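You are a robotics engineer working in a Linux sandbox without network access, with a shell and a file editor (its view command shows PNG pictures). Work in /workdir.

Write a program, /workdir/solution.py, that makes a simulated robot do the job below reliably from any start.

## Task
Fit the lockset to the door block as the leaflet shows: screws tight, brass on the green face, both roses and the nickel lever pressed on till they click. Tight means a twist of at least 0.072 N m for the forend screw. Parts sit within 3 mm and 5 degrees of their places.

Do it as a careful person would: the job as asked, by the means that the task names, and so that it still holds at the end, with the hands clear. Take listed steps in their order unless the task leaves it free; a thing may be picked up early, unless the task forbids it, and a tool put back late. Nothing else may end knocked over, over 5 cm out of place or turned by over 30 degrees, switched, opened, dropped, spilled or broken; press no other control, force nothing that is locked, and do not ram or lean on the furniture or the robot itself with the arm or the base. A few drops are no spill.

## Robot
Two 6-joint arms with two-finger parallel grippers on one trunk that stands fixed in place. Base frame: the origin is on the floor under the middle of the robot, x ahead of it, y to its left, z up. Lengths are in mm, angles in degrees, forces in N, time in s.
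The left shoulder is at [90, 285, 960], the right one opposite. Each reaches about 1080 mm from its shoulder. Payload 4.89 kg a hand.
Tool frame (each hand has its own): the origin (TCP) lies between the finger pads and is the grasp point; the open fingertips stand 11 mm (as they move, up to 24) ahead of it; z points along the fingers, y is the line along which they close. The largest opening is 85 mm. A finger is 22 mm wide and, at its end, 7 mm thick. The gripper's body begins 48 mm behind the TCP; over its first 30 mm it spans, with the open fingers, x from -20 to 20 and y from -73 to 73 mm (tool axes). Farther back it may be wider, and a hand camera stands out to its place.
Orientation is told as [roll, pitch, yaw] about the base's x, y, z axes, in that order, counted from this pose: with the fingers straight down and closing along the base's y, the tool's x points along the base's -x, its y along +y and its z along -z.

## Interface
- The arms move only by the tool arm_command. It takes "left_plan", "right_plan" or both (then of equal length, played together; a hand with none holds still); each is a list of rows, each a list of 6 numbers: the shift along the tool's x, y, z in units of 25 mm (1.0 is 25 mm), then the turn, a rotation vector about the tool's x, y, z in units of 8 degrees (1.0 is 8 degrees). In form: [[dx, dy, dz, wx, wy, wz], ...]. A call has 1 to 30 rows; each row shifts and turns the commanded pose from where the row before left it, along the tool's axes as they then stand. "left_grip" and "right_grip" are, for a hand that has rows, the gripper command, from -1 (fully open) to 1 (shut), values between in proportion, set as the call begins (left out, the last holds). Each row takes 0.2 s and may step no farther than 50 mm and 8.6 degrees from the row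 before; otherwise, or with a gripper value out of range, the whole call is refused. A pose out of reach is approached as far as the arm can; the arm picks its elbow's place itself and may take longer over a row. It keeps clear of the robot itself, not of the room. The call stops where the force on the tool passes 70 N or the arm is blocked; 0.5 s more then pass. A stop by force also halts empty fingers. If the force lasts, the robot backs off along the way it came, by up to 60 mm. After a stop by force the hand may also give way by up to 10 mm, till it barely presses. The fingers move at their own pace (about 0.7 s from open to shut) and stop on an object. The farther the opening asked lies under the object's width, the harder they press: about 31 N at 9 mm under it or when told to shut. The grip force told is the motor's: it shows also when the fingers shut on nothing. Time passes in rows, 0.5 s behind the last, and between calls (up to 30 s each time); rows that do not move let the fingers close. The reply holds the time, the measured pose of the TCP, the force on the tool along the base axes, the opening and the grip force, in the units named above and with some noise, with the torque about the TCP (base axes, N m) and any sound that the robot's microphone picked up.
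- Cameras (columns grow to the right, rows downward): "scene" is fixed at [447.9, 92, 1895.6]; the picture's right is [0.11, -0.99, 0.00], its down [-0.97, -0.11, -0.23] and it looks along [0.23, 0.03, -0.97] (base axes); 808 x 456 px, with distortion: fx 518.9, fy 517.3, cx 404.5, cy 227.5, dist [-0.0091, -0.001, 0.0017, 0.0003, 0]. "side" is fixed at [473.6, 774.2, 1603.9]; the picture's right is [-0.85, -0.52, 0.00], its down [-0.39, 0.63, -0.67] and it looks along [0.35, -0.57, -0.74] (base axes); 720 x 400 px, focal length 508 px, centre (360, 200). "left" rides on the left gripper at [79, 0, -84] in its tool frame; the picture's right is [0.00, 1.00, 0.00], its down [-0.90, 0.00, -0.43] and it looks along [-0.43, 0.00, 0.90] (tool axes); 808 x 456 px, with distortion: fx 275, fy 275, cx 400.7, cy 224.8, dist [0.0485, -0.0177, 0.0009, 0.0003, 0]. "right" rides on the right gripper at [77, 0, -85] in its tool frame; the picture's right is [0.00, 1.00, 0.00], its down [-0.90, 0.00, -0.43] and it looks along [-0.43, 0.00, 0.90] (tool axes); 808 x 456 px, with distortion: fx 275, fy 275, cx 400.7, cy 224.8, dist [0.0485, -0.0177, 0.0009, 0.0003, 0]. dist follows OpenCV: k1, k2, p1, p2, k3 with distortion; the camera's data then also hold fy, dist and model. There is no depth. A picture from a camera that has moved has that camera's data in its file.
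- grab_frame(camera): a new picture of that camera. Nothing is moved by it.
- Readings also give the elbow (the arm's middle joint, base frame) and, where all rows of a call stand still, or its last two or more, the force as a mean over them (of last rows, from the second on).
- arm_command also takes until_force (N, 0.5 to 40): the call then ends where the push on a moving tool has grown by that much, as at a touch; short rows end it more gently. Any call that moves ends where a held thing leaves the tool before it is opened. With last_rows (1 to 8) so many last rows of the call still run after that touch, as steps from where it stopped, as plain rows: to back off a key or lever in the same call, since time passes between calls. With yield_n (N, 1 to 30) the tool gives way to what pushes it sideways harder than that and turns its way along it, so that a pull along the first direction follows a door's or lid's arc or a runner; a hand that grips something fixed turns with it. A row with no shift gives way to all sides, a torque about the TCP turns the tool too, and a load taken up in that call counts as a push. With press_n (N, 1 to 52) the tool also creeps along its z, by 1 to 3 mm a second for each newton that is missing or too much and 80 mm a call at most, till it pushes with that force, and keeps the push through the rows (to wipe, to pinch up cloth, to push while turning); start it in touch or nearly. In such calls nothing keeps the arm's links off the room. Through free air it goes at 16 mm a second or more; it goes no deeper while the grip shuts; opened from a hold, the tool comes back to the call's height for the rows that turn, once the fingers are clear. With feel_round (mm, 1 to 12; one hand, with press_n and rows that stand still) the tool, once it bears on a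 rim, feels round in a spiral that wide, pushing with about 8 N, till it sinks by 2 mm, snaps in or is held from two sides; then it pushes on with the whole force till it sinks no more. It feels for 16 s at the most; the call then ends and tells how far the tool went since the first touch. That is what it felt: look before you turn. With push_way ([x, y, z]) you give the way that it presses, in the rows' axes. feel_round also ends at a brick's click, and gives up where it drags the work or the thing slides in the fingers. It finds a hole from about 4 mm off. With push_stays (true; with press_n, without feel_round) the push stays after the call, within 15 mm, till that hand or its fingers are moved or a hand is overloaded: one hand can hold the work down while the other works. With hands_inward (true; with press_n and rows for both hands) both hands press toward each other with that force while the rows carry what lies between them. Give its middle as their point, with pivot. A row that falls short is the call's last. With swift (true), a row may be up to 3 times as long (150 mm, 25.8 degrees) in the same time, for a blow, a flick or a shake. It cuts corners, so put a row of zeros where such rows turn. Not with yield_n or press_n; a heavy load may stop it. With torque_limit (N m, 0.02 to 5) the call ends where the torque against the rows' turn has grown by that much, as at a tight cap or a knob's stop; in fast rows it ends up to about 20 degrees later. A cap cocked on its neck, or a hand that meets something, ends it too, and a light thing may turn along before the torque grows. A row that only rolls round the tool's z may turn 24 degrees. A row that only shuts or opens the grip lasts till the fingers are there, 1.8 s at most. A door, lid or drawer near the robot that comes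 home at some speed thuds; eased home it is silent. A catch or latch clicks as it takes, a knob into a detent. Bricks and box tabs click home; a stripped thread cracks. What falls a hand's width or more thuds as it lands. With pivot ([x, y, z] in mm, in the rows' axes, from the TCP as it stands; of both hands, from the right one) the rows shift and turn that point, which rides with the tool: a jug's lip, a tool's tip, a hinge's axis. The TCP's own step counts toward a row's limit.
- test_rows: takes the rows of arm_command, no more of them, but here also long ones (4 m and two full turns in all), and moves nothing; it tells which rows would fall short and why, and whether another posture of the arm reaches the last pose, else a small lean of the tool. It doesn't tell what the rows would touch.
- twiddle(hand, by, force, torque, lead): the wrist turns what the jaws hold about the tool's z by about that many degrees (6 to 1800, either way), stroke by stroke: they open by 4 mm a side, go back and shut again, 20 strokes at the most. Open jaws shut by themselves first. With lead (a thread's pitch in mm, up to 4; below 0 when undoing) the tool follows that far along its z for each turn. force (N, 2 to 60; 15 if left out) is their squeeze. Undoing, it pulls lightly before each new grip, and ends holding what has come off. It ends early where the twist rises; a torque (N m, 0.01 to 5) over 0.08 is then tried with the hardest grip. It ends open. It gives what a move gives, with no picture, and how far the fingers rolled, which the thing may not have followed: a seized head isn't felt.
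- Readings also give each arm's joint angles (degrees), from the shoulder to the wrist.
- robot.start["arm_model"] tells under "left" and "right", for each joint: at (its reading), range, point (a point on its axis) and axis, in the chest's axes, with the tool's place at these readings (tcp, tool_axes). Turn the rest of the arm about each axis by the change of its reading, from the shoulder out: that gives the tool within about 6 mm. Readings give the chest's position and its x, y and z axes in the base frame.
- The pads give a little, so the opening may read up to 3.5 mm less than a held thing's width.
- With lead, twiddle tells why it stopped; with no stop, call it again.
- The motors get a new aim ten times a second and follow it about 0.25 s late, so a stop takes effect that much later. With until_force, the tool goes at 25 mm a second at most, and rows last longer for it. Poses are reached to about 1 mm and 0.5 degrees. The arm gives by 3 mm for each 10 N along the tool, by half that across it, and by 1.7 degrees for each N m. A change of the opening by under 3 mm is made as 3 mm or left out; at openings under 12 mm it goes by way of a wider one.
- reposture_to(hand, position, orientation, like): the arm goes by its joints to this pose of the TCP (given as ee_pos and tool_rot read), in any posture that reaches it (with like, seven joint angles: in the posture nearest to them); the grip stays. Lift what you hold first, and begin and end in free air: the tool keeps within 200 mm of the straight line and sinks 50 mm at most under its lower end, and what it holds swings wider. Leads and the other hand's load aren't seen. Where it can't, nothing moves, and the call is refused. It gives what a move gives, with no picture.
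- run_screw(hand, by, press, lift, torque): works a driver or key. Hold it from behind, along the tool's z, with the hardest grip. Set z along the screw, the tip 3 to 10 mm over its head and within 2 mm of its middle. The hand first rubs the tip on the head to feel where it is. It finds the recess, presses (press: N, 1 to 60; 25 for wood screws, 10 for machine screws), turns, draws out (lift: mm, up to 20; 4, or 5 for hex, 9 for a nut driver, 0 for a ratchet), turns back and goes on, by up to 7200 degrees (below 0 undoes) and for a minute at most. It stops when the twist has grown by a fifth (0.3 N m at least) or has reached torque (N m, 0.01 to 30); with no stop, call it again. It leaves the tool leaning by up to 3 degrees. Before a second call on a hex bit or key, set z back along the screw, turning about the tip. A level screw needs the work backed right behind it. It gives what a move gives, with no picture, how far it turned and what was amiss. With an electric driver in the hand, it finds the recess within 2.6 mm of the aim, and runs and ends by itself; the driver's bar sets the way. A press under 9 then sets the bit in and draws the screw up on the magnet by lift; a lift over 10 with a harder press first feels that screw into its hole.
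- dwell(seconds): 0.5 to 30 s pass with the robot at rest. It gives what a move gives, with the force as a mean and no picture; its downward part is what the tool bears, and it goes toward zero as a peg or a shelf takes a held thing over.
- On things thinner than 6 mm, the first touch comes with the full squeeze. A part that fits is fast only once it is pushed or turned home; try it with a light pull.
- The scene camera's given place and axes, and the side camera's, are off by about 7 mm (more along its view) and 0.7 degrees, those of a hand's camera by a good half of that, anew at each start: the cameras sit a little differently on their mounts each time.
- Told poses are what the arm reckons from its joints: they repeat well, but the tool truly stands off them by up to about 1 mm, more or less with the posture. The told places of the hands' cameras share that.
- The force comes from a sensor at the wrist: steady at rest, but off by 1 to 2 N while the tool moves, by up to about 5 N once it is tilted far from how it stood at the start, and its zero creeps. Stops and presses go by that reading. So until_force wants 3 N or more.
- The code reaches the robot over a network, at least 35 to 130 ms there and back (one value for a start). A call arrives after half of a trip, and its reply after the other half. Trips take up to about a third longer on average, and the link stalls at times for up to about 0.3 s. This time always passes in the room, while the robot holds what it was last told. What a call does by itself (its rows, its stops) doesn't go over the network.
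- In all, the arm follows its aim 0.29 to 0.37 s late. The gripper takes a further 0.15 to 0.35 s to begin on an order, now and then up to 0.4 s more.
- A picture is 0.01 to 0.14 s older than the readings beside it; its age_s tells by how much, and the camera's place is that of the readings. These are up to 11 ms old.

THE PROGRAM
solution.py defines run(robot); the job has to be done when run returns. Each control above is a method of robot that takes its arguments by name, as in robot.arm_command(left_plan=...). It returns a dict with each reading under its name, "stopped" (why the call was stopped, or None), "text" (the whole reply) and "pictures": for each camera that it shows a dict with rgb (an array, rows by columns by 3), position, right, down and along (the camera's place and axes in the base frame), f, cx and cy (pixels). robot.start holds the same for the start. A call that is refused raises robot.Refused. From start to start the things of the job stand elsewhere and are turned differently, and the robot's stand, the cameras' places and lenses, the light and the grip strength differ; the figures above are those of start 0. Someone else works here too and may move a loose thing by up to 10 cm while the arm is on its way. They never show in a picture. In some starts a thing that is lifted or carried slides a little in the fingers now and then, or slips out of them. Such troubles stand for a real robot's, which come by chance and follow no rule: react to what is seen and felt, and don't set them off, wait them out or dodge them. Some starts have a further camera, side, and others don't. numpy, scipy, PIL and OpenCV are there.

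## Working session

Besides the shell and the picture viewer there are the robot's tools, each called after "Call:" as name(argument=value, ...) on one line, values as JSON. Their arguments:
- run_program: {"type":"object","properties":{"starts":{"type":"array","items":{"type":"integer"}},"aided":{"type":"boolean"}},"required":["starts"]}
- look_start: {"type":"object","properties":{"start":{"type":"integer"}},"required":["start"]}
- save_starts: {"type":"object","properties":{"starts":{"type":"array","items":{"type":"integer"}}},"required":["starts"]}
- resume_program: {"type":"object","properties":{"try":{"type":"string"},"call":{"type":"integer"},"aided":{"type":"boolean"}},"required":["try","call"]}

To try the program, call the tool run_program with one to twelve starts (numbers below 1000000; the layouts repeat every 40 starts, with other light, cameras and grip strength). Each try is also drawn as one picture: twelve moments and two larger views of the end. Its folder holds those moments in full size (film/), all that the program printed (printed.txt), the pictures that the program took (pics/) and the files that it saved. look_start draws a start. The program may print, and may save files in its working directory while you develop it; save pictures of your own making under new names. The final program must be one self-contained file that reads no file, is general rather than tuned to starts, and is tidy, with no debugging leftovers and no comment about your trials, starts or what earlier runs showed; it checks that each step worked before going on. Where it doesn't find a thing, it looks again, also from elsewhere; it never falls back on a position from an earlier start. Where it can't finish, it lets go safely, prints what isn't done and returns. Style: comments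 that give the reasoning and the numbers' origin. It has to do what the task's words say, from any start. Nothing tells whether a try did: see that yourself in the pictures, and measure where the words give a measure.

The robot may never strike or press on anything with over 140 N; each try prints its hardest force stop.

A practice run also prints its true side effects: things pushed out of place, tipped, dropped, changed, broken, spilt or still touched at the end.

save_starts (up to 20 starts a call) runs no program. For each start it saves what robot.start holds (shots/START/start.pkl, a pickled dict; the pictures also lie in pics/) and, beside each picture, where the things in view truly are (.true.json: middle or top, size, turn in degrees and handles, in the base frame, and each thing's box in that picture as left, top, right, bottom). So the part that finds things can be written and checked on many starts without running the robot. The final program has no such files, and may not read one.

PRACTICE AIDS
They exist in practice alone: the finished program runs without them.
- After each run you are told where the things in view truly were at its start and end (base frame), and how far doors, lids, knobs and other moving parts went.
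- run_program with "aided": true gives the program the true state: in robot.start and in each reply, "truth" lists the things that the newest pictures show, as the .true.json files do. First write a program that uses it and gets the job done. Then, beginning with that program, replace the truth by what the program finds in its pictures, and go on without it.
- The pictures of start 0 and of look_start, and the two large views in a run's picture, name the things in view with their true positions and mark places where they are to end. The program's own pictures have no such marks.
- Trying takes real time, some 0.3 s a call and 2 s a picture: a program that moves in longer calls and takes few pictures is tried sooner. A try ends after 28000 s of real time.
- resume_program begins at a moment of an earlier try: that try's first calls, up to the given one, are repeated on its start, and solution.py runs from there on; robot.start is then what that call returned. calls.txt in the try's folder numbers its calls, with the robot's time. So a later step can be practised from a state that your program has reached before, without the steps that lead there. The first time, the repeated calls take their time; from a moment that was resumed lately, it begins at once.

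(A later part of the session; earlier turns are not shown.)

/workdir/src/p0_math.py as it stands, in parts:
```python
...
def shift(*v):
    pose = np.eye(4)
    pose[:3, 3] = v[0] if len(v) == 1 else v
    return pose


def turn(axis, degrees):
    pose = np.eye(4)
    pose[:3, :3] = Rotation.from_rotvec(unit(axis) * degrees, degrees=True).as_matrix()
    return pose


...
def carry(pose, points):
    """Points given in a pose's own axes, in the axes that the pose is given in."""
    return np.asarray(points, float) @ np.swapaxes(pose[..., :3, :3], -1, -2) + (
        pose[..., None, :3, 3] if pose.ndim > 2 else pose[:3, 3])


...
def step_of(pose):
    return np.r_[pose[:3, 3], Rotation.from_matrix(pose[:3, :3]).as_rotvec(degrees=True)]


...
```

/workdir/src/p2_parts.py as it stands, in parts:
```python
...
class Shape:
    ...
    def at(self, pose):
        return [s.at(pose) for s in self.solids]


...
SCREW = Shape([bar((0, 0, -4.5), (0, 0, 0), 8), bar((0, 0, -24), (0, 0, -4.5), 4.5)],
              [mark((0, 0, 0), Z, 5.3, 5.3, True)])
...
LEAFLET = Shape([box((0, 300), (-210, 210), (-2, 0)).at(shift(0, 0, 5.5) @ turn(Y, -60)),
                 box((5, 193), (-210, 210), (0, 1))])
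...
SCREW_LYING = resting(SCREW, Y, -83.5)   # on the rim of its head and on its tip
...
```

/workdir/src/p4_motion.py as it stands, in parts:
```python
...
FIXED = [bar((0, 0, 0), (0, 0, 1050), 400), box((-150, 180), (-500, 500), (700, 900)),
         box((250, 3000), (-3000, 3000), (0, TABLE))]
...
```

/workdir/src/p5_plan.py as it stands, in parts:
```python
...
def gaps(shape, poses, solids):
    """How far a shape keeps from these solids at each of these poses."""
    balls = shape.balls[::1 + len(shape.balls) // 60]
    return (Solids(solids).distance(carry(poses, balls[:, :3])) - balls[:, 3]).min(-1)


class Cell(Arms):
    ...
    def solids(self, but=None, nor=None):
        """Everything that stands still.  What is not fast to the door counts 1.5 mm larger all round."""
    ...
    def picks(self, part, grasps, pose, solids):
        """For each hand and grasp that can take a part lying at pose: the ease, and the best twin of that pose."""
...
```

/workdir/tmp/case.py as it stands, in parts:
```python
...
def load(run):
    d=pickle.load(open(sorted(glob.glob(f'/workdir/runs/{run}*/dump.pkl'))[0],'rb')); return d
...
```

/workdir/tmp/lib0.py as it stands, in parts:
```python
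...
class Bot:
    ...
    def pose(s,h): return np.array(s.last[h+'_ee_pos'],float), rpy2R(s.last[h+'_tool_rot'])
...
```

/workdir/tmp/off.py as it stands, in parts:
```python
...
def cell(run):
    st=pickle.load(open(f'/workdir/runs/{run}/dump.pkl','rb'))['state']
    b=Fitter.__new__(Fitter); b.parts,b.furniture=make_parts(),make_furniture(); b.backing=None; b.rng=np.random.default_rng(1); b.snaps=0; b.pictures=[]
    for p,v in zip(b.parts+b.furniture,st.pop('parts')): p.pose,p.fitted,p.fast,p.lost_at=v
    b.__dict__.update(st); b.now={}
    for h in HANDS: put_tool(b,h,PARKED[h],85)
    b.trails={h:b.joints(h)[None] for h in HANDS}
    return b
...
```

Call:
run_program(starts=[180,181,182,183,184,185,186,187,188,189], aided=true)

```text
start 180: the program ran to its end; ended at 1821 s after 827 calls; force stops 0; side effects: none; picture: runs/094_start180/film.png
truly, at the start (base frame, mm): mortise lock middle [855.0, 284.0, 780.0], turned -118.0 degrees; brass lever middle [659.0, 252.0, 729.0], turned -13.0 degrees; thumbturn cylinder middle [795.0, -175.0, 757.0], turned -151.0 degrees; forend screw middle [801.0, 183.0, 723.0], turned 99.0 degrees; forend screw middle [621.0, -269.0, 723.0], turned 160.0 degrees; brass rose middle [914.0, 479.0, 725.0], turned -176.0 degrees; nickel rose middle [631.0, 53.0, 725.0], turned -84.0 degrees; nickel lever middle [704.0, -301.0, 729.0], turned -105.0 degrees; electric cross screwdriver middle [923.0, -215.0, 879.0], turned -90.0 degrees; cross screwdriver middle [924.0, -299.0, 821.0], turned -90.0 degrees
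truly, at the end (base frame, mm): mortise lock middle [770.0, 80.0, 869.0], turned -90.0 degrees; brass lever middle [800.0, 97.0, 797.0], turned -93.0 degrees; thumbturn cylinder middle [743.0, 67.0, 842.0], turned -90.0 degrees; forend screw middle [838.0, 80.0, 892.0], turned 80.0 degrees; forend screw middle [702.0, 80.0, 892.0], turned 169.0 degrees; brass rose middle [800.0, 107.0, 843.0], turned 180.0 degrees; nickel rose middle [800.0, 53.0, 843.0], turned 180.0 degrees; nickel lever middle [800.0, 19.0, 797.0], turned -7.0 degrees
truly, parts that move: way bar (green end pushed in: it drives in; red: o slides from -5 (shut) to 5 (open) mm: 5 at the start, 5 to 5 on the way, 5 at the end; electric cross screwdriver shaft turns from 0 (shut) to 360 (open) degrees: -0 at the start, -0 to -0 on the way, -0 at the end
LEFT [] time 1820.6 calls 826 pics 73 cpu 52
OFF [] grip 31.7 MB 336

start 181: the program ran to its end; ended at 2119 s after 947 calls; force stops 0; side effects: none; picture: runs/094_start181/film.png
truly, at the start (base frame, mm): mortise lock middle [845.0, 143.0, 780.0], turned -70.0 degrees; brass lever middle [664.0, 196.0, 729.0], turned 6.0 degrees; thumbturn cylinder middle [612.0, -132.0, 757.0], turned -49.0 degrees; forend screw middle [766.0, -496.0, 723.0], turned -71.0 degrees; forend screw middle [694.0, 96.0, 723.0], turned 94.0 degrees; brass rose middle [716.0, 377.0, 725.0], turned -8.0 degrees; nickel rose middle [957.0, -110.0, 725.0], turned 30.0 degrees; nickel lever middle [675.0, -360.0, 729.0], turned -77.0 degrees; electric cross screwdriver middle [880.0, -334.0, 879.0], turned -126.0 degrees; cross screwdriver middle [832.0, -402.0, 821.0], turned -126.0 degrees; drilled block middle [680.0, -200.0, 729.0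], turned -90.0 degrees; way bar (green end pushed in: it drives in; red: o middle [876.0, -331.0, 828.0], slid to 5.0 (shut -5.0, open 5.0); electric cross screwdriver shaft middle [881.0, -334.0, 775.0], turned to -0.0 degrees (shut 0.0, open 360.0); tool block middle [856.0, -369.0, 755.0], turned -126.0 degrees
truly, at the end (base frame, mm): mortise lock middle [770.0, -20.0, 869.0], turned -90.0 degrees; brass lever middle [800.0, -3.0, 797.0], turned -85.0 degrees; thumbturn cylinder middle [743.0, -33.0, 842.0], turned 90.0 degrees; forend screw middle [838.0, -20.0, 892.0], turned -92.0 degrees; forend screw middle [702.0, -20.0, 892.0], turned 111.0 degrees; brass rose middle [800.0, 7.0, 843.0], turned 0.0 degrees; nickel rose middle [800.0, -47.0, 843.0], turned 0.0 degrees; nickel lever middle [799.0, -81.0, 797.0], turned -177.0 degrees
truly, parts that move: way bar (green end pushed in: it drives in; red: o slides from -5 (shut) to 5 (open) mm: 5 at the start, 5 to 5 on the way, 5 at the end; electric cross screwdriver shaft turns from 0 (shut) to 360 (open) degrees: -0 at the start, -0 to -0 on the way, -0 at the end
LEFT [] time 2118.6 calls 946 pics 99 cpu 79
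OFF [] grip 28.6 MB 378

start 182: the program ran to its end; ended at 1864 s after 852 calls; force stops 0; side effects: none; picture: runs/094_start182/film.png
truly, at the start (base frame, mm): mortise lock middle [872.0, 173.0, 780.0], turned -97.0 degrees; brass lever middle [698.0, 234.0, 729.0], turned -17.0 degrees; thumbturn cylinder middle [641.0, 118.0, 757.0], turned 100.0 degrees; forend screw middle [927.0, -8.0, 723.0], turned -93.0 degrees; forend screw middle [746.0, -78.0, 723.0], turned 178.0 degrees; brass rose middle [670.0, 422.0, 725.0], turned -1.0 degrees; nickel rose middle [594.0, -62.0, 725.0], turned -144.0 degrees; nickel lever middle [656.0, -323.0, 729.0], turned -76.0 degrees; drilled block middle [680.0, -150.0, 729.0], turned -90.0 degrees; electric cross screwdriver middle [936.0, -160.0, 879.0], turned -57.0 degrees
truly, at the end (base frame, mm): mortise lock middle [770.0, 30.0, 869.0], turned -90.0 degrees; brass lever middle [800.0, 47.0, 797.0], turned -95.0 degrees; thumbturn cylinder middle [743.0, 17.0, 842.0], turned -90.0 degrees; forend screw middle [702.0, 30.0, 892.0], turned 166.0 degrees; forend screw middle [838.0, 30.0, 892.0], turned 112.0 degrees; brass rose middle [800.0, 57.0, 843.0], turned 0.0 degrees; nickel rose middle [800.0, 3.0, 843.0], turned -180.0 degrees; nickel lever middle [800.0, -31.0, 797.0], turned -5.0 degrees
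truly, parts that move: way bar (green end pushed in: it drives in; red: o slides from -5 (shut) to 5 (open) mm: 5 at the start, 5 to 5 on the way, 5 at the end; electric cross screwdriver shaft turns from 0 (shut) to 360 (open) degrees: -0 at the start, -0 to -0 on the way, -0 at the end
LEFT [] time 1863.5 calls 851 pics 73 cpu 53
OFF [] grip 37.7 MB 300

start 183: the program ran to its end; ended at 2096 s after 998 calls; force stops 0; side effects: none; picture: runs/094_start183/film.png
truly, at the start (base frame, mm): mortise lock middle [920.0, 152.0, 780.0], turned -83.0 degrees; brass lever middle [753.0, 251.0, 729.0], turned -1.0 degrees; thumbturn cylinder middle [810.0, -224.0, 757.0], turned 134.0 degrees; forend screw middle [699.0, 80.0, 723.0], turned -162.0 degrees; brass rose middle [876.0, 338.0, 725.0], turned 48.0 degrees; nickel rose middle [820.0, -130.0, 725.0], turned 134.0 degrees; nickel lever middle [748.0, -400.0, 729.0], turned -117.0 degrees; electric cross screwdriver middle [972.0, -274.0, 879.0], turned -80.0 degrees; drilled block middle [730.0, -200.0, 729.0], turned -90.0 degrees; cross screwdriver middle [987.0, -356.0, 821.0], turned -80.0 degrees; way bar (green end pushed in: it drives in; red: o middle [967.0, -275.0, 828.0], slid to 5.0 (shut -5.0, open 5.0); electric cross screwdriver shaft middle [973.0, -274.0, 775.0], turned to -0.0 degrees (shut 0.0, open 360.0)
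truly, at the end (base frame, mm): mortise lock middle [820.0, -20.0, 869.0], turned -90.0 degrees; brass lever middle [850.0, -3.0, 797.0], turned -83.0 degrees; thumbturn cylinder middle [793.0, -33.0, 842.0], turned -90.0 degrees; forend screw middle [752.0, -20.0, 892.0], turned 178.0 degrees; forend screw middle [888.0, -20.0, 892.0], turned 117.0 degrees; brass rose middle [850.0, 7.0, 843.0], turned 0.0 degrees; nickel rose middle [850.0, -47.0, 843.0], turned 0.0 degrees; nickel lever middle [850.0, -81.0, 797.0], turned -177.0 degrees
truly, parts that move: way bar (green end pushed in: it drives in; red: o slides from -5 (shut) to 5 (open) mm: 5 at the start, 5 to 5 on the way, 5 at the end; electric cross screwdriver shaft turns from 0 (shut) to 360 (open) degrees: -0 at the start, -0 to -0 on the way, -0 at the end
Trouble: the nickel lever has slipped out of the right hand.
LEFT [] time 2096.0 calls 997 pics 109 cpu 87
OFF [] grip 32.6 MB 467

start 184: the program ran to its end; ended at 1900 s after 909 calls; force stops 0; side effects: none; picture: runs/094_start184/film.png
truly, at the start (base frame, mm): mortise lock middle [760.0, 266.0, 780.0], turned -95.0 degrees; brass lever middle [665.0, 413.0, 729.0], turned 8.0 degrees; thumbturn cylinder middle [741.0, -138.0, 757.0], turned 23.0 degrees; forend screw middle [748.0, -191.0, 723.0], turned -176.0 degrees; forend screw middle [795.0, -73.0, 723.0], turned -97.0 degrees; brass rose middle [786.0, 429.0, 725.0], turned 105.0 degrees; nickel rose middle [737.0, 14.0, 725.0], turned 48.0 degrees; nickel lever middle [622.0, -209.0, 729.0], turned -81.0 degrees; slotted block middle [760.0, 266.0, 742.0], turned -95.0 degrees; drilled block middle [630.0, -50.0, 729.0], turned -90.0 degrees
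truly, at the end (base frame, mm): mortise lock middle [720.0, 130.0, 869.0], turned -90.0 degrees; brass lever middle [750.0, 147.0, 797.0], turned -74.0 degrees; thumbturn cylinder middle [692.0, 117.0, 842.0], turned 90.0 degrees; forend screw middle [652.0, 130.0, 892.0], turned 170.0 degrees; forend screw middle [788.0, 130.0, 892.0], turned -131.0 degrees; brass rose middle [750.0, 157.0, 843.0], turned 180.0 degrees; nickel rose middle [750.0, 103.0, 843.0], turned 180.0 degrees; nickel lever middle [748.0, 69.0, 797.0], turned -179.0 degrees
truly, parts that move: way bar (green end pushed in: it drives in; red: o slides from -5 (shut) to 5 (open) mm: 5 at the start, 5 to 5 on the way, 5 at the end; electric cross screwdriver shaft turns from 0 (shut) to 360 (open) degrees: -0 at the start, -0 to -0 on the way, -0 at the end
LEFT [] time 1899.8 calls 908 pics 80 cpu 69
OFF ['nickel leverE[2.4 1.3 1.1]'] grip 36.6 MB 310

start 185: the program ran to its end; ended at 2543 s after 1131 calls; force stops 0; side effects: none; picture: runs/094_start185/film.png
truly, at the start (base frame, mm): mortise lock middle [873.0, 206.0, 780.0], turned -90.0 degrees; brass lever middle [710.0, 262.0, 729.0], turned 7.0 degrees; thumbturn cylinder middle [622.0, 40.0, 757.0], turned 111.0 degrees; forend screw middle [801.0, -222.0, 723.0], turned -115.0 degrees; forend screw middle [911.0, -17.0, 723.0], turned -36.0 degrees; brass rose middle [848.0, 415.0, 725.0], turned 81.0 degrees; nickel rose middle [766.0, -45.0, 725.0], turned -20.0 degrees; nickel lever middle [621.0, -275.0, 729.0], turned -96.0 degrees; electric cross screwdriver middle [890.0, -102.0, 879.0], turned -88.0 degrees; drilled block middle [680.0, -100.0, 729.0], turned -90.0 degrees; cross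 screwdriver middle [894.0, -186.0, 821.0], turned -88.0 degrees; way bar (green end pushed in: it drives in; red: o middle [886.0, -102.0, 828.0], slid to 5.0 (shut -5.0, open 5.0); electric cross screwdriver shaft middle [891.0, -102.0, 775.0], turned to -0.0 degrees (shut 0.0, open 360.0); tool block middle [893.0, -145.0, 755.0], turned -88.0 degrees
truly, at the end (base frame, mm): mortise lock middle [770.0, 80.0, 869.0], turned -90.0 degrees; brass lever middle [800.0, 97.0, 797.0], turned -92.0 degrees; thumbturn cylinder middle [743.0, 67.0, 842.0], turned 90.0 degrees; forend screw middle [702.0, 80.0, 892.0], turned 163.0 degrees; forend screw middle [838.0, 80.0, 892.0], turned -127.0 degrees; brass rose middle [800.0, 107.0, 843.0], turned -180.0 degrees; nickel rose middle [800.0, 53.0, 843.0], turned 180.0 degrees; nickel lever middle [801.0, 19.0, 797.0], turned -8.0 degrees
truly, parts that move: way bar (green end pushed in: it drives in; red: o slides from -5 (shut) to 5 (open) mm: 5 at the start, 5 to 5 on the way, 5 at the end; electric cross screwdriver shaft turns from 0 (shut) to 360 (open) degrees: -0 at the start, -0 to -0 on the way, -0 at the end
Trouble: the far forend screw has slipped out of the right hand.
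Trouble: the right hand got no proper hold of the near forend screw.
Trouble: the left hand got no proper hold of the near forend screw.
Trouble: the nickel rose has slipped out of the right hand.
Trouble: the right hand got no proper hold of the nickel rose.
Trouble: the thumbturn cylinder has slipped out of the right hand.
Trouble: the right hand got no proper hold of the nickel lever.
LEFT [] time 2543.4 calls 1130 pics 172 cpu 168
OFF ['mortise lockE[-0.9  0.5  2.7]', 'nickel roseE[-0.9  0.4  2.5]', 'thumbturn cylinderE[-0.9  0.4  3.5]', 'brass roseE[-0.9  0.6  2.5]', 'brass leverE[-0.9  0.1  3. ]', 'nickel leverE[-1.9  1.7  3. ]'] grip 40.6 MB 444

start 186: the program ran to its end; ended at 1844 s after 824 calls; force stops 0; side effects: none; picture: runs/094_start186/film.png
truly, at the start (base frame, mm): mortise lock middle [857.0, 69.0, 780.0], turned -85.0 degrees; brass lever middle [746.0, 247.0, 729.0], turned 7.0 degrees; thumbturn cylinder middle [608.0, 81.0, 757.0], turned 86.0 degrees; forend screw middle [601.0, -267.0, 723.0], turned -132.0 degrees; forend screw middle [597.0, -86.0, 723.0], turned -173.0 degrees; brass rose middle [885.0, 184.0, 725.0], turned -170.0 degrees; nickel rose middle [766.0, -223.0, 725.0], turned -128.0 degrees; nickel lever middle [716.0, -411.0, 729.0], turned -103.0 degrees
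truly, at the end (base frame, mm): mortise lock middle [770.0, -70.0, 869.0], turned -90.0 degrees; brass lever middle [800.0, -53.0, 797.0], turned -98.0 degrees; thumbturn cylinder middle [744.0, -83.0, 842.0], turned 90.0 degrees; forend screw middle [702.0, -70.0, 892.0], turned 157.0 degrees; forend screw middle [838.0, -70.0, 892.0], turned 68.0 degrees; brass rose middle [800.0, -43.0, 843.0], turned 180.0 degrees; nickel rose middle [800.0, -97.0, 843.0], turned -180.0 degrees; nickel lever middle [801.0, -131.0, 797.0], turned -2.0 degrees
truly, parts that move: way bar (green end pushed in: it drives in; red: o slides from -5 (shut) to 5 (open) mm: 5 at the start, 5 to 5 on the way, 5 at the end; electric cross screwdriver shaft turns from 0 (shut) to 360 (open) degrees: -0 at the start, -0 to -0 on the way, -0 at the end
LEFT [] time 1844.3 calls 823 pics 76 cpu 53
OFF [] grip 38.7 MB 328

start 187: the program ran to its end; ended at 1669 s after 752 calls; force stops 0; side effects: none; picture: runs/094_start187/film.png
truly, at the start (base frame, mm): mortise lock middle [807.0, 259.0, 780.0], turned -116.0 degrees; brass lever middle [615.0, 247.0, 729.0], turned -5.0 degrees; thumbturn cylinder middle [700.0, -61.0, 757.0], turned -125.0 degrees; forend screw middle [697.0, 115.0, 723.0], turned -18.0 degrees; forend screw middle [735.0, -173.0, 723.0], turned 121.0 degrees; brass rose middle [679.0, 497.0, 725.0], turned -68.0 degrees; nickel rose middle [761.0, 137.0, 725.0], turned 26.0 degrees; nickel lever middle [608.0, -368.0, 729.0], turned -82.0 degrees
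truly, at the end (base frame, mm): mortise lock middle [720.0, 30.0, 869.0], turned -90.0 degrees; brass lever middle [750.0, 47.0, 797.0], turned -91.0 degrees; thumbturn cylinder middle [694.0, 17.0, 842.0], turned -90.0 degrees; forend screw middle [788.0, 30.0, 892.0], turned 97.0 degrees; forend screw middle [652.0, 30.0, 892.0], turned 172.0 degrees; brass rose middle [750.0, 57.0, 843.0], turned 0.0 degrees; nickel rose middle [750.0, 3.0, 843.0], turned 0.0 degrees; nickel lever middle [750.0, -31.0, 797.0], turned -173.0 degrees; cross screwdriver middle [757.0, -350.0, 821.0], turned -123.0 degrees
truly, parts that move: way bar (green end pushed in: it drives in; red: o slides from -5 (shut) to 5 (open) mm: 5 at the start, 5 to 5 on the way, 5 at the end; electric cross screwdriver shaft turns from 0 (shut) to 360 (open) degrees: -0 at the start, -0 to -0 on the way, -0 at the end
LEFT [] time 1668.8 calls 751 pics 70 cpu 59
OFF [] grip 42.7 MB 316

start 188: the program ran to its end; ended at 1407 s after 586 calls; force stops 0; side effects: none; picture: runs/094_start188/film.png
truly, at the start (base frame, mm): mortise lock middle [824.0, 440.0, 780.0], turned -83.0 degrees; brass lever middle [644.0, 534.0, 729.0], turned -2.0 degrees; thumbturn cylinder middle [703.0, -24.0, 757.0], turned -54.0 degrees; forend screw middle [836.0, 374.0, 723.0], turned -95.0 degrees; forend screw middle [890.0, 257.0, 723.0], turned 9.0 degrees; brass rose middle [875.0, 556.0, 725.0], turned -5.0 degrees; nickel rose middle [639.0, 368.0, 725.0], turned 144.0 degrees; nickel lever middle [645.0, -159.0, 729.0], turned -60.0 degrees
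truly, at the end (base frame, mm): mortise lock middle [720.0, 230.0, 869.0], turned -90.0 degrees; brass lever middle [644.0, 534.0, 729.0], turned -2.0 degrees; thumbturn cylinder middle [703.0, -24.0, 757.0], turned -54.0 degrees; forend screw middle [788.0, 230.0, 892.0], turned 33.0 degrees; forend screw middle [1031.0, 244.0, 723.0], turned 147.0 degrees; brass rose middle [875.0, 556.0, 725.0], turned -5.0 degrees; nickel rose middle [639.0, 368.0, 725.0], turned 144.0 degrees; nickel lever middle [645.0, -159.0, 729.0], turned -60.0 degrees
truly, parts that move: way bar (green end pushed in: it drives in; red: o slides from -5 (shut) to 5 (open) mm: 5 at the start, 5 to 5 on the way, 5 at the end; electric cross screwdriver shaft turns from 0 (shut) to 360 (open) degrees: -0 at the start, -0 to -0 on the way, -0 at the end
Trouble: the near forend screw has slipped out of the left hand.
Trouble: no hand can get at the near forend screw.
Trouble: no hand can get at the near forend screw.
Trouble: no hand can get at the near forend screw.
Trouble: no hand can get at the near forend screw.
Trouble: no hand can get at the near forend screw.
Trouble: no hand can get at the near forend screw.
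Trouble: no hand can get at the near forend screw.
Trouble: no hand can get at the near forend screw.
Trouble: no hand can get at the near forend screw.
Trouble: no hand can get at the near forend screw.
Trouble: no hand can get at the near forend screw.
LEFT ['near forend screw', 'nickel rose', 'thumbturn cylinder', 'brass rose', 'brass lever', 'nickel lever'] time 1406.5 calls 585 pics 128 cpu 129
OFF ['near forend screwE[-136.5    0.3    0.3]', 'nickel roseE[ 110.5 -164.7  118.8]', 'thumbturn cylinderE[-10.5 241.3  86.8]', 'brass roseE[-125.6 -298.5  118.8]', 'brass leverE[ 105.5 -287.    69.3]', 'nickel leverE[104.5 329.6  69.3]'] grip 33.0 MB 398

start 189: the program ran to its end; ended at 1932 s after 957 calls; force stops 0; side effects: none; picture: runs/094_start189/film.png
truly, at the start (base frame, mm): mortise lock middle [892.0, 269.0, 780.0], turned -99.0 degrees; brass lever middle [717.0, 349.0, 729.0], turned -5.0 degrees; thumbturn cylinder middle [695.0, 132.0, 757.0], turned -130.0 degrees; forend screw middle [983.0, 42.0, 723.0], turned 148.0 degrees; forend screw middle [716.0, 205.0, 723.0], turned 84.0 degrees; brass rose middle [981.0, 162.0, 725.0], turned -161.0 degrees; nickel rose middle [893.0, 174.0, 725.0], turned -167.0 degrees; nickel lever middle [841.0, -295.0, 729.0], turned -127.0 degrees
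truly, at the end (base frame, mm): mortise lock middle [820.0, 80.0, 869.0], turned -90.0 degrees; brass lever middle [850.0, 97.0, 797.0], turned -87.0 degrees; thumbturn cylinder middle [793.0, 67.0, 842.0], turned 90.0 degrees; forend screw middle [888.0, 80.0, 892.0], turned -164.0 degrees; forend screw middle [752.0, 80.0, 892.0], turned 122.0 degrees; brass rose middle [850.0, 107.0, 843.0], turned 0.0 degrees; nickel rose middle [850.0, 53.0, 843.0], turned 180.0 degrees; nickel lever middle [850.0, 19.0, 797.0], turned -174.0 degrees
truly, parts that move: way bar (green end pushed in: it drives in; red: o slides from -5 (shut) to 5 (open) mm: 5 at the start, 5 to 5 on the way, 5 at the end; electric cross screwdriver shaft turns from 0 (shut) to 360 (open) degrees: -0 at the start, -0 to -0 on the way, -0 at the end
LEFT [] time 1932.0 calls 956 pics 80 cpu 53
OFF [] grip 33.6 MB 316
```

```bash
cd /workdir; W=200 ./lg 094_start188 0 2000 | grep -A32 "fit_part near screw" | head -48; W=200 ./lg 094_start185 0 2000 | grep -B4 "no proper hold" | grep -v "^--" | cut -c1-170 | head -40
```

```text
 363 808 > fit_part near screw
 363 808 chain -inf 
 363 808 > take near screw left G(w9 z[-0.97, 0.0, 0.23] f0) [886.4 245.5 724.6]
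 365 813 refit near screw c23 [pic30l] Fit([886.2 245.7 724.5] 0.82 n34) E[-0.5 0.2 0.1]
 368 818 * l [888.9 256.2 746.8] F [0.2, -2.0, 0.6] T -0.05 op 14.8 TOUCH
 371 822 chain -inf 
 371 822 > lay_down near screw
 371 822 chain 8.9 l
 371 822 chain 20.3 l
 371 822 chain 12.2 l
 371 822 chain 20.7 r
 371 822 chain 13.8 l
 371 822 chain 15.9 l
 371 822 chain 11.7 r
 371 822 chain 20.3 l
 371 822 chain 13.0 l
 371 822 chain 20.3 l
 371 822 chain 14.3 l
 371 822 chain 20.3 l
 372 827 !! SLIP? left [860.5 207.2 1018.7] door [141. -23.3 117.9] the held thing left the tool; the commanded pose is now the measured one thud ['stopped in row 17 (left hand): the held '] 30
 372 827 ! lay_down the near screw has slipped out of the left hand
 372 827 ! fit_part the near screw has slipped out of the left hand
 372 827 > fit_part near screw
 372 827 stayed near screw = False
 372 827 > find near screw
 378 842 refit slotted block c24 [pic31l pic32l pic33l] Fit([822.6 440.5 720.1] 0.95 n107) E[-1.4 0.5 0.1]
 378 842 refit drilled block c25 [pic31l pic32l pic33l] Fit([628.6 49.3 720.7] 0.96 n106) E[-1.4 -0.7 0.7]
 378 842 refit nickel rose c26 [pic31l pic32l pic33l] Fit([638.7 367.2 720.5] 0.87 n38) E[-0.3 -0.8 0.5]
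 378 842 refit brass rose c27 [pic31l pic32l pic33l] Fit([873.1 553.1 720.4] 0.91 n28) E[-1.9 -2.9 0.4]
 382 856 remeasure [817.2 183.3 737.1] [pic34l pic35l] Fit([820.4 182.7 737.4] 0.32 n86) tilt 159.8 E[-68.4 -78.3 25.7]
 386 863 remeasure [1020. 237. 725.5] [pic36l pic37l] Fit([1020.3 237.2 725.9] 0.75 n79) tilt 83.4 E[-0.6 -0.5 1.5]
 386 863 seek near screw 7 [1020.3 237.2 725.9] E[-0.6 -0.5 1.5]
 386 863 chain -inf 
 386 863 > make_room near screw
 386 863 > slide slotted block [] []
 386 863 ! slide the slotted block cannot be slid
 386 863 > slide tool block [] []
 386 863 ! slide the tool block cannot be slid
 386 863 ! make_room no hand can get at the near screw
 386 863 ! fit_part no hand can get at the near screw
 386 863 > fit_part near screw
 386 863 stayed near screw = False
 386 863 > find near screw
 398 896 remeasure [1019.8 237.6 725.6] [pic41l pic42l] Fit([1020.2 237.3 725.6] 0.72 n79) tilt 83.4 E[-0.7 -0.4 1.3]
 398 896 seek near screw 5 None 
 406 916 remeasure [647.4 -0.7 748.5] [pic45l pic46l] Fit([646.1 9.1 749.1] 0.40 n77) tilt 89.0 E[-153.9 -220.4 -143.1]
 410 928 remeasure [879.2 443.7 768.6] [pic47l pic48l] Fit([879.2 443.7 768.6] 0.00 n0) tilt 83.5 E[31.8 66.6 44.2]
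 410 928 seek near screw 11 None 
 399 879 > take near screw right G(w9 z[-1.0, 0.0, 0.09] f1) [812.1 -220.7 727.8]
 402 888 refit tool block c33 [pic40r] Fit([894.4 -182. 720.9] 0.00 n0) E[-1.8 2.2 1.3]
 402 888 refit nickel rose c34 [pic40r] Fit([765.9 -42. 721.4] 0.65 n79) E[-0.1 3. 1.4]
 402 888 refit near screw c35 [pic40r] Fit([813. -221.1 727.6] 0.68 n40) E[0. 1.1 3.3]
 406 896 ! take the right hand got no proper hold of the near screw
 406 896 ! fit_part the right hand got no proper hold of the near screw
 433 974 refit drilled block c39 [pic53l] Fit([680.5 -100.1 721.8] 0.93 n211) E[0.4 -0.1 1.8]
 433 974 refit nickel rose c40 [pic53l] Fit([767.4 -43.9 720.7] 0.82 n38) E[1.3 1.1 0.7]
 433 974 refit thumbturn cylinder c41 [pic53l] Fit([622. 40.4 768.3] 0.74 n72) E[-0. 0.4 2.3]
 433 974 refit near screw c42 [pic53l] Fit([695.6 -139.9 756.3] 0.38 n53) E[-57.4 76.9 33.4]
 439 983 ! take the left hand got no proper hold of the near screw
 439 983 ! fit_part the left hand got no proper hold of the near screw
 836 1814 refit slotted block c77 [pic90r] Fit([871.7 205.8 721.8] 0.00 n0) E[-1.3 -0.1 1.8]
 836 1814 refit drilled block c78 [pic90r] Fit([678.7 -98.8 721.3] 0.97 n148) E[-1.3 1.2 1.3]
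 836 1814 refit nickel rose c79 [pic90r] Fit([768.1 -52. 721.3] 0.76 n148) E[-1.9 1. 1.3]
 839 1819 * r [765.6 -52.5 753.9] F [0.3, -0.2, -1.4] T 0.01 op 0.0 the held thing left the tool; the commanded pose is now the measured one
 841 1822 ! take the right hand got no proper hold of the nickel rose
 841 1822 ! fit_part the right hand got no proper hold of the nickel rose
1032 2291 > fit_part nickel lever
1032 2291 chain -2.1 rlr
1032 2291 > take nickel lever right G(w19 z[-0.42, -0.91, 0.0] f0) [563. -532. 728.]
1036 2301 refit nickel lever c125 [pic143r] Fit([563.2 -531.8 727.8] 0.54 n128) E[-12.3 -284.5 -1.1]
1041 2310 ! take the right hand got no proper hold of the nickel lever
1041 2310 ! fit_part the right hand got no proper hold of the nickel lever
```

View /workdir/runs/094_start188/film.png

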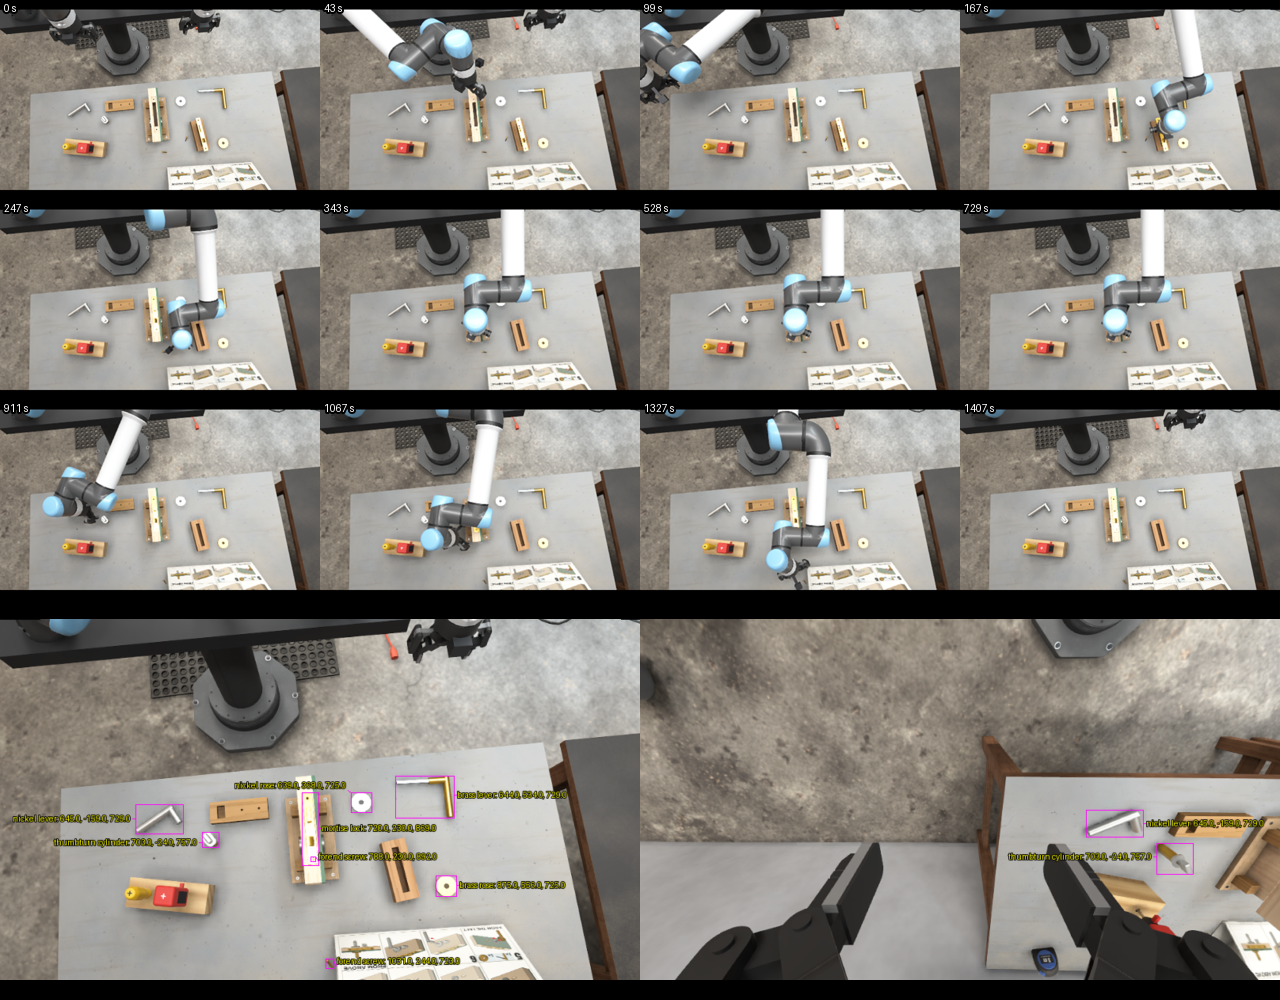

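```bash
cd /workdir && sed -n '/^def calibrate/,$p' src/p3_vision.py; cat > tmp/o3.py <<'E'
from off import *
zs=[]
for f in sorted(glob.glob('/workdir/runs/0[89][0-9]_*/state*.pkl')):
    r=f.split('/')[-2]
    if zs and zs[-1][1]==r: continue
    d=pickle.load(open(f,'rb'))['door']; zs.append((round(d[2,3]-900,1),r))
print(np.percentile([z for z,_ in zs],[0,5,25,50,75,95,100]),sorted(zs)[:3],sorted(zs)[-5:])
b=cell('094_start188'); S=b.parts[2]
S.pose=shift(1031,244,720)@turn(Z,147)@shift(*-carry(SCREW_LYING,SCREW.middle)[:2],0)@SCREW_LYING
print([(f.name,f.pose[:3,3],round(step_of(f.pose)[5])) for f in b.furniture],gaps(SCREW,S.pose[None],LEAFLET.at(b.furniture[0].pose)))
for yaw in (147,57,-33,-123):
  S.pose=shift(1031,244,720)@turn(Z,yaw)@shift(*-carry(SCREW_LYING,SCREW.middle)[:2],0)@SCREW_LYING
  for nm,sol in (('all',b.solids(but=S)),('no leaflet',b.solids(but=S,nor=b.furniture[0])),('no slot',b.solids(but=S,nor=b.furniture[2])),('none',FIXED)):
    P=b.picks(S,S.grasps+S.nips[::3],S.pose,sol); print(yaw,nm,len(P),max([round(v[0]) for v in P.values()],default=0),end='; ')
  print()
E
cd tmp; python o3.py
```

```text
def calibrate(pictures, door):
    """The door's pose, and how each hand's camera really sits, from many views of the door.

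    A camera is off its told place by some 4 mm and half a degree, and the hand
    itself by up to 1 mm in each posture.
    """
    sights = []
    for picture in pictures:
        seen = fit(DOOR, door, [picture], (6, 6, 6, 0.8, 0.8, 1.2))
        if seen.share > 0.55 and seen.count > 250:
            weight = inv(np.linalg.cholesky(4 * seen.doubt + np.diag([0.4] * 3 + [0.06] * 3) ** 2))
            sights.append((picture, inv(picture.pose) @ seen.pose, weight))

    def unpack(x):
        return door @ shift(x[:3]) @ turn(Z, x[3]), dict(zip(HANDS, (pose_of(x[4:10]), pose_of(x[10:]))))

    def misfit(x):
        pose, mounts = unpack(x)
        return np.concatenate([weight @ step_of(inv(pose) @ picture.told @ mounts[picture.hand] @ seen)
                               for picture, seen, weight in sights]
                              + [x[4:] / (([5] * 3 + [0.5] * 3) * 2), [(pose[2, 3] - TABLE - DOOR_HEIGHT) / 0.5]])

    door, mounts = unpack(least_squares(misfit, np.zeros(16), loss="soft_l1", f_scale=1.5).x)
    for picture in pictures:
        picture.pose = picture.told @ mounts[picture.hand]
    return door, mounts


def candidates(shape, rests, pictures, others, patch, brass=None, yaws=(0, 360)):
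    """The places on a patch (a corner and a size) where a thing may lie, the likeliest first."""
    overhead = Overhead(pictures, *patch, others, 1.5 if shape is SCREW else 2.0)
    solid, found = Solids(others), []
    for rest in rests:
        poses = overhead.search(shape, rest, 6, yaws)
        if len(shape.twins) == 1 and yaws == (0, 360):
            # From above, one end may be taken for the other.
            middles = [carry(pose, shape.middle) for pose in poses[:3]]
            poses += [shift(middle) @ turn(Z, 180) @ shift(-middle) @ pose for middle, pose in zip(middles, poses)]
        for pose in poses:
            seen = fit_lying(shape, pose, pictures, others, 4.0)
            # A large thing was sought in larger steps, and may have settled beside its place.
            if shape.radius > 125 and seen.share > 0.25:
                seen = max([seen] + [fit_lying(shape, seen.pose @ shift(*off, 0), pictures, others, 6.0)
                                     for off in 8 * CORNERS], key=lambda seen: seen.share)
            points = carry(seen.pose, shape.balls[:, :3])
            in_the_open = solid.distance(points).min() > 0 and hidden(points, points[0] + 2000 * Z, others).mean() < 0.3
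            if seen.share > 0.3 and in_the_open and of_colour(brass, shape, seen.pose, pictures, others):
                found.append(seen)
    return sorted(found, key=lambda seen: -seen.share)


class Strays:
    """The edges in some pictures that nothing known accounts for: among them, a thing that has fallen is sought."""

    def __init__(self, pictures, plain, busy):
        """plain are the shapes and poses of things that it may lie on; busy are solids to be masked altogether."""
        self.pictures, self.maps, self.sums = pictures, [], []
        self.others = busy + [s for shape, pose in plain for s in shape.at(pose)]
        for picture in pictures:
            grain = Overhead.grain(picture.lab)
            angle, strength = np.arctan2(grain[..., 1], grain[..., 0]) / 2, np.linalg.norm(grain, axis=2)
            steep = 150 * FAINT * np.sqrt(strength / (1.001 - strength))
            edges = cv2.Canny(np.int16(-steep * np.sin(angle)), np.int16(steep * np.cos(angle)),
                              130, 220, L2gradient=True) > 0
            free = np.uint8(picture.uncovered(busy))
            for shape, pose in plain:
                for pixel in picture.project(picture.lines(shape, pose, busy)[0])[0]:
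                    cv2.circle(free, np.int32(pixel.round()), 3, 0, -1)
            edges &= free > 0
            self.sums.append(cv2.integral(np.uint8(edges)))
            # For eight directions of a line: how far off the nearest such edge is, in quarters of a pixel.
            self.maps.append(np.array([cv2.convertScaleAbs(cv2.distanceTransform(np.uint8(
                ~edges | (np.cos(2 * angle - k * math.pi / 4) < 0.75)), cv2.DIST_L2, 3), alpha=4) for k in range(8)]))

    def heaps(self, spots, odds, radius, count):
        """Those of these spots, well apart, round which the pictures show the most stray edge, weighed by odds."""
        total, weights = 0, 0.1
        for picture, sums in zip(self.pictures, self.sums):
            pixels, seen = picture.project(spots)
            seen[seen] = ~hidden(spots[seen], picture.pose[:3, 3], self.others + picture.robot_solids)
            depth = np.maximum(carry(inv(picture.pose), spots)[:, 2], 20)
            reach = radius * picture.lens[0, 0] / depth
            (x0, y0), (x1, y1) = (np.clip(pixels + side * reach[:, None], 0, picture.size).astype(int).T
                                  for side in (-1, 1))
            weight = seen * np.minimum(300 / depth, 1) ** 2
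            total = total + weight * np.sqrt((sums[y1, x1] - sums[y0, x1] - sums[y1, x0] + sums[y0, x0]) / reach)
            weights = weights + weight
        plenty, heaps = odds * total / weights, []
        for _ in range(count):
            heaps.append(spots[plenty.argmax()])
            plenty[np.linalg.norm(spots - heaps[-1], axis=1) < 1.4 * radius] = 0
        return heaps

    def worth(self, shape, poses, pictures, blur):
        """How much of its lines a shape has within about blur millimetres of stray edges, at each of these poses."""
        ways, points, alongs, lengths = outlooks(shape)
        total = 0
        for picture in pictures:
            distances, local = self.maps[self.pictures.index(picture)], np.float32(inv(picture.pose) @ poses)
            middles, turns = carry(local, shape.middle[None])[:, 0], np.swapaxes(local[:, :3, :3], 1, 2)
            k = (np.float32((turns @ -middles[..., None])[..., 0]) @ ways.T).argmax(1)
            at, along = points[k] @ turns + local[:, None, :3, 3], alongs[k] @ turns
            depth = np.maximum(at[..., 2], 20)
            x, y = at[..., 0] / depth, at[..., 1] / depth
            bins = np.rint(np.arctan2(along[..., 1] - y * along[..., 2],
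                                      along[..., 0] - x * along[..., 2]) * (8 / math.pi))
            f, centre = picture.lens[0, 0], picture.lens[:2, 2] + 0.5
            off = distances[bins.astype(int) % 8, np.clip(y * f + centre[1], 0, picture.size[1] - 1).astype(int),
                            np.clip(x * f + centre[0], 0, picture.size[0] - 1).astype(int)]
            total = total + np.maximum(1 - off / (4 + 4 * blur * f / depth), 0).mean(1) * lengths[k]
        return total

    def search(self, shape, spot):
        """The best fit of a shape that lies turned anyhow, with its middle near a spot.

        Poses are drawn by lot, and the best ones are varied ever less.  Once, they are also
        turned about the axes of their solids, in case only one of these lies right.
        """
        rng, balls = np.random.default_rng(0), shape.balls[::1 + len(shape.balls) // 30]
        count, blur, centred = 25000, shape.radius / 6, shift(-shape.middle)
        pictures = best_views(shape, shift(spot) @ centred, self.pictures, self.others, 3)
        poses = poses_at(spot + rng.normal(0, shape.radius, (count, 3)) * (0.3, 0.3, 0.15),
                         Rotation.random(count, random_state=rng))[:, None] @ centred
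        flips = np.array([s.pose @ turn(X, over) @ turn(Z, roll) @ inv(s.pose)
                          for s in shape.solids for over in (0, 180) for roll in range(0, 360, 15)])
        for keep in (300, 150, 40, 150, 60, 30, 15, 8):
            every = poses.reshape(-1, 4, 4)
            sunk = np.maximum(TABLE - (carry(every, balls[:, :3])[..., 2] - balls[:, 3]).min(1), 0)
            worth = (self.worth(shape, every, pictures, blur) * np.exp(-(sunk / blur) ** 2 / 8)).reshape(len(poses), -1)
            best = np.argsort(-worth.max(1))[:keep]
            poses = poses[best, worth.argmax(1)[best], None]
            if keep == 40:
                poses = (poses @ flips).reshape(-1, 1, 4, 4)
            else:
                blur = max(0.75 * blur, 1.5)
                steps = rng.normal(0, 0.55 * blur, (40, 6)) * np.repeat([1, 1.5 / shape.radius], 3)
                steps[0] = 0
                poses = poses @ inv(centred) @ poses_at(steps[:, :3], Rotation.from_rotvec(steps[:, 3:])) @ centred
        return max((fit_free(shape, pose, pictures, self.others) for pose in poses[:6, 0]),
                   key=lambda seen: seen.share * min(seen.count, 60))


@functools.cache
def outlooks(shape):
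    """For many ways to look at a shape: 40 points on the lines in sight, their directions, and the lines' weight."""
    ways = unit(np.random.default_rng(0).normal(size=(250, 3)))
    points, alongs, lengths = [], [], []
    for way in ways:
        at, along = visible(shape, np.eye(4), shape.middle + 350 * way, shape.radius / 25)
        length = np.cumsum(np.linalg.norm(np.cross(along, way), axis=1))
        some = np.searchsorted(length, (np.arange(40) + 0.5) / 40 * length[-1])
        points.append(at[some])
        alongs.append(along[some])
        lengths.append(length[-1])
    return np.float32(ways), np.float32(points), np.float32(alongs), np.sqrt(np.divide(lengths, max(lengths)))
[-0.5 -0.   0.2  0.4  0.7  1.6  2.5] [(np.float64(-0.5), '089_start162'), (np.float64(-0.2), '090_start177'), (np.float64(-0.1), '085_start149')] [(np.float64(1.6), '084_start138'), (np.float64(1.6), '088_start150'), (np.float64(2.1), '089_start164'), (np.float64(2.5), '090_start179'), (np.float64(2.5), '094_start185')]
[('leaflet', array([971.8, 472.8, 721.3]), -2), ('tool block', array([ 831.5, -124.7,  719.3]), 79), ('slotted block', array([823.1, 440.7, 720.8]), 7), ('drilled block', array([629.8,  49.8, 721.1]), 90)] [6.9]
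147 all 0 0; 147 no leaflet 31 22; 147 no slot 0 0; 147 none 86 22; 
57 all 0 0; 57 no leaflet 29 22; 57 no slot 0 0; 57 none 82 22; 
-33 all 0 0; -33 no leaflet 27 22; -33 no slot 0 0; -33 none 83 22; 
-123 all 0 0; -123 no leaflet 29 22; -123 no slot 0 0; -123 none 83 22; 
```

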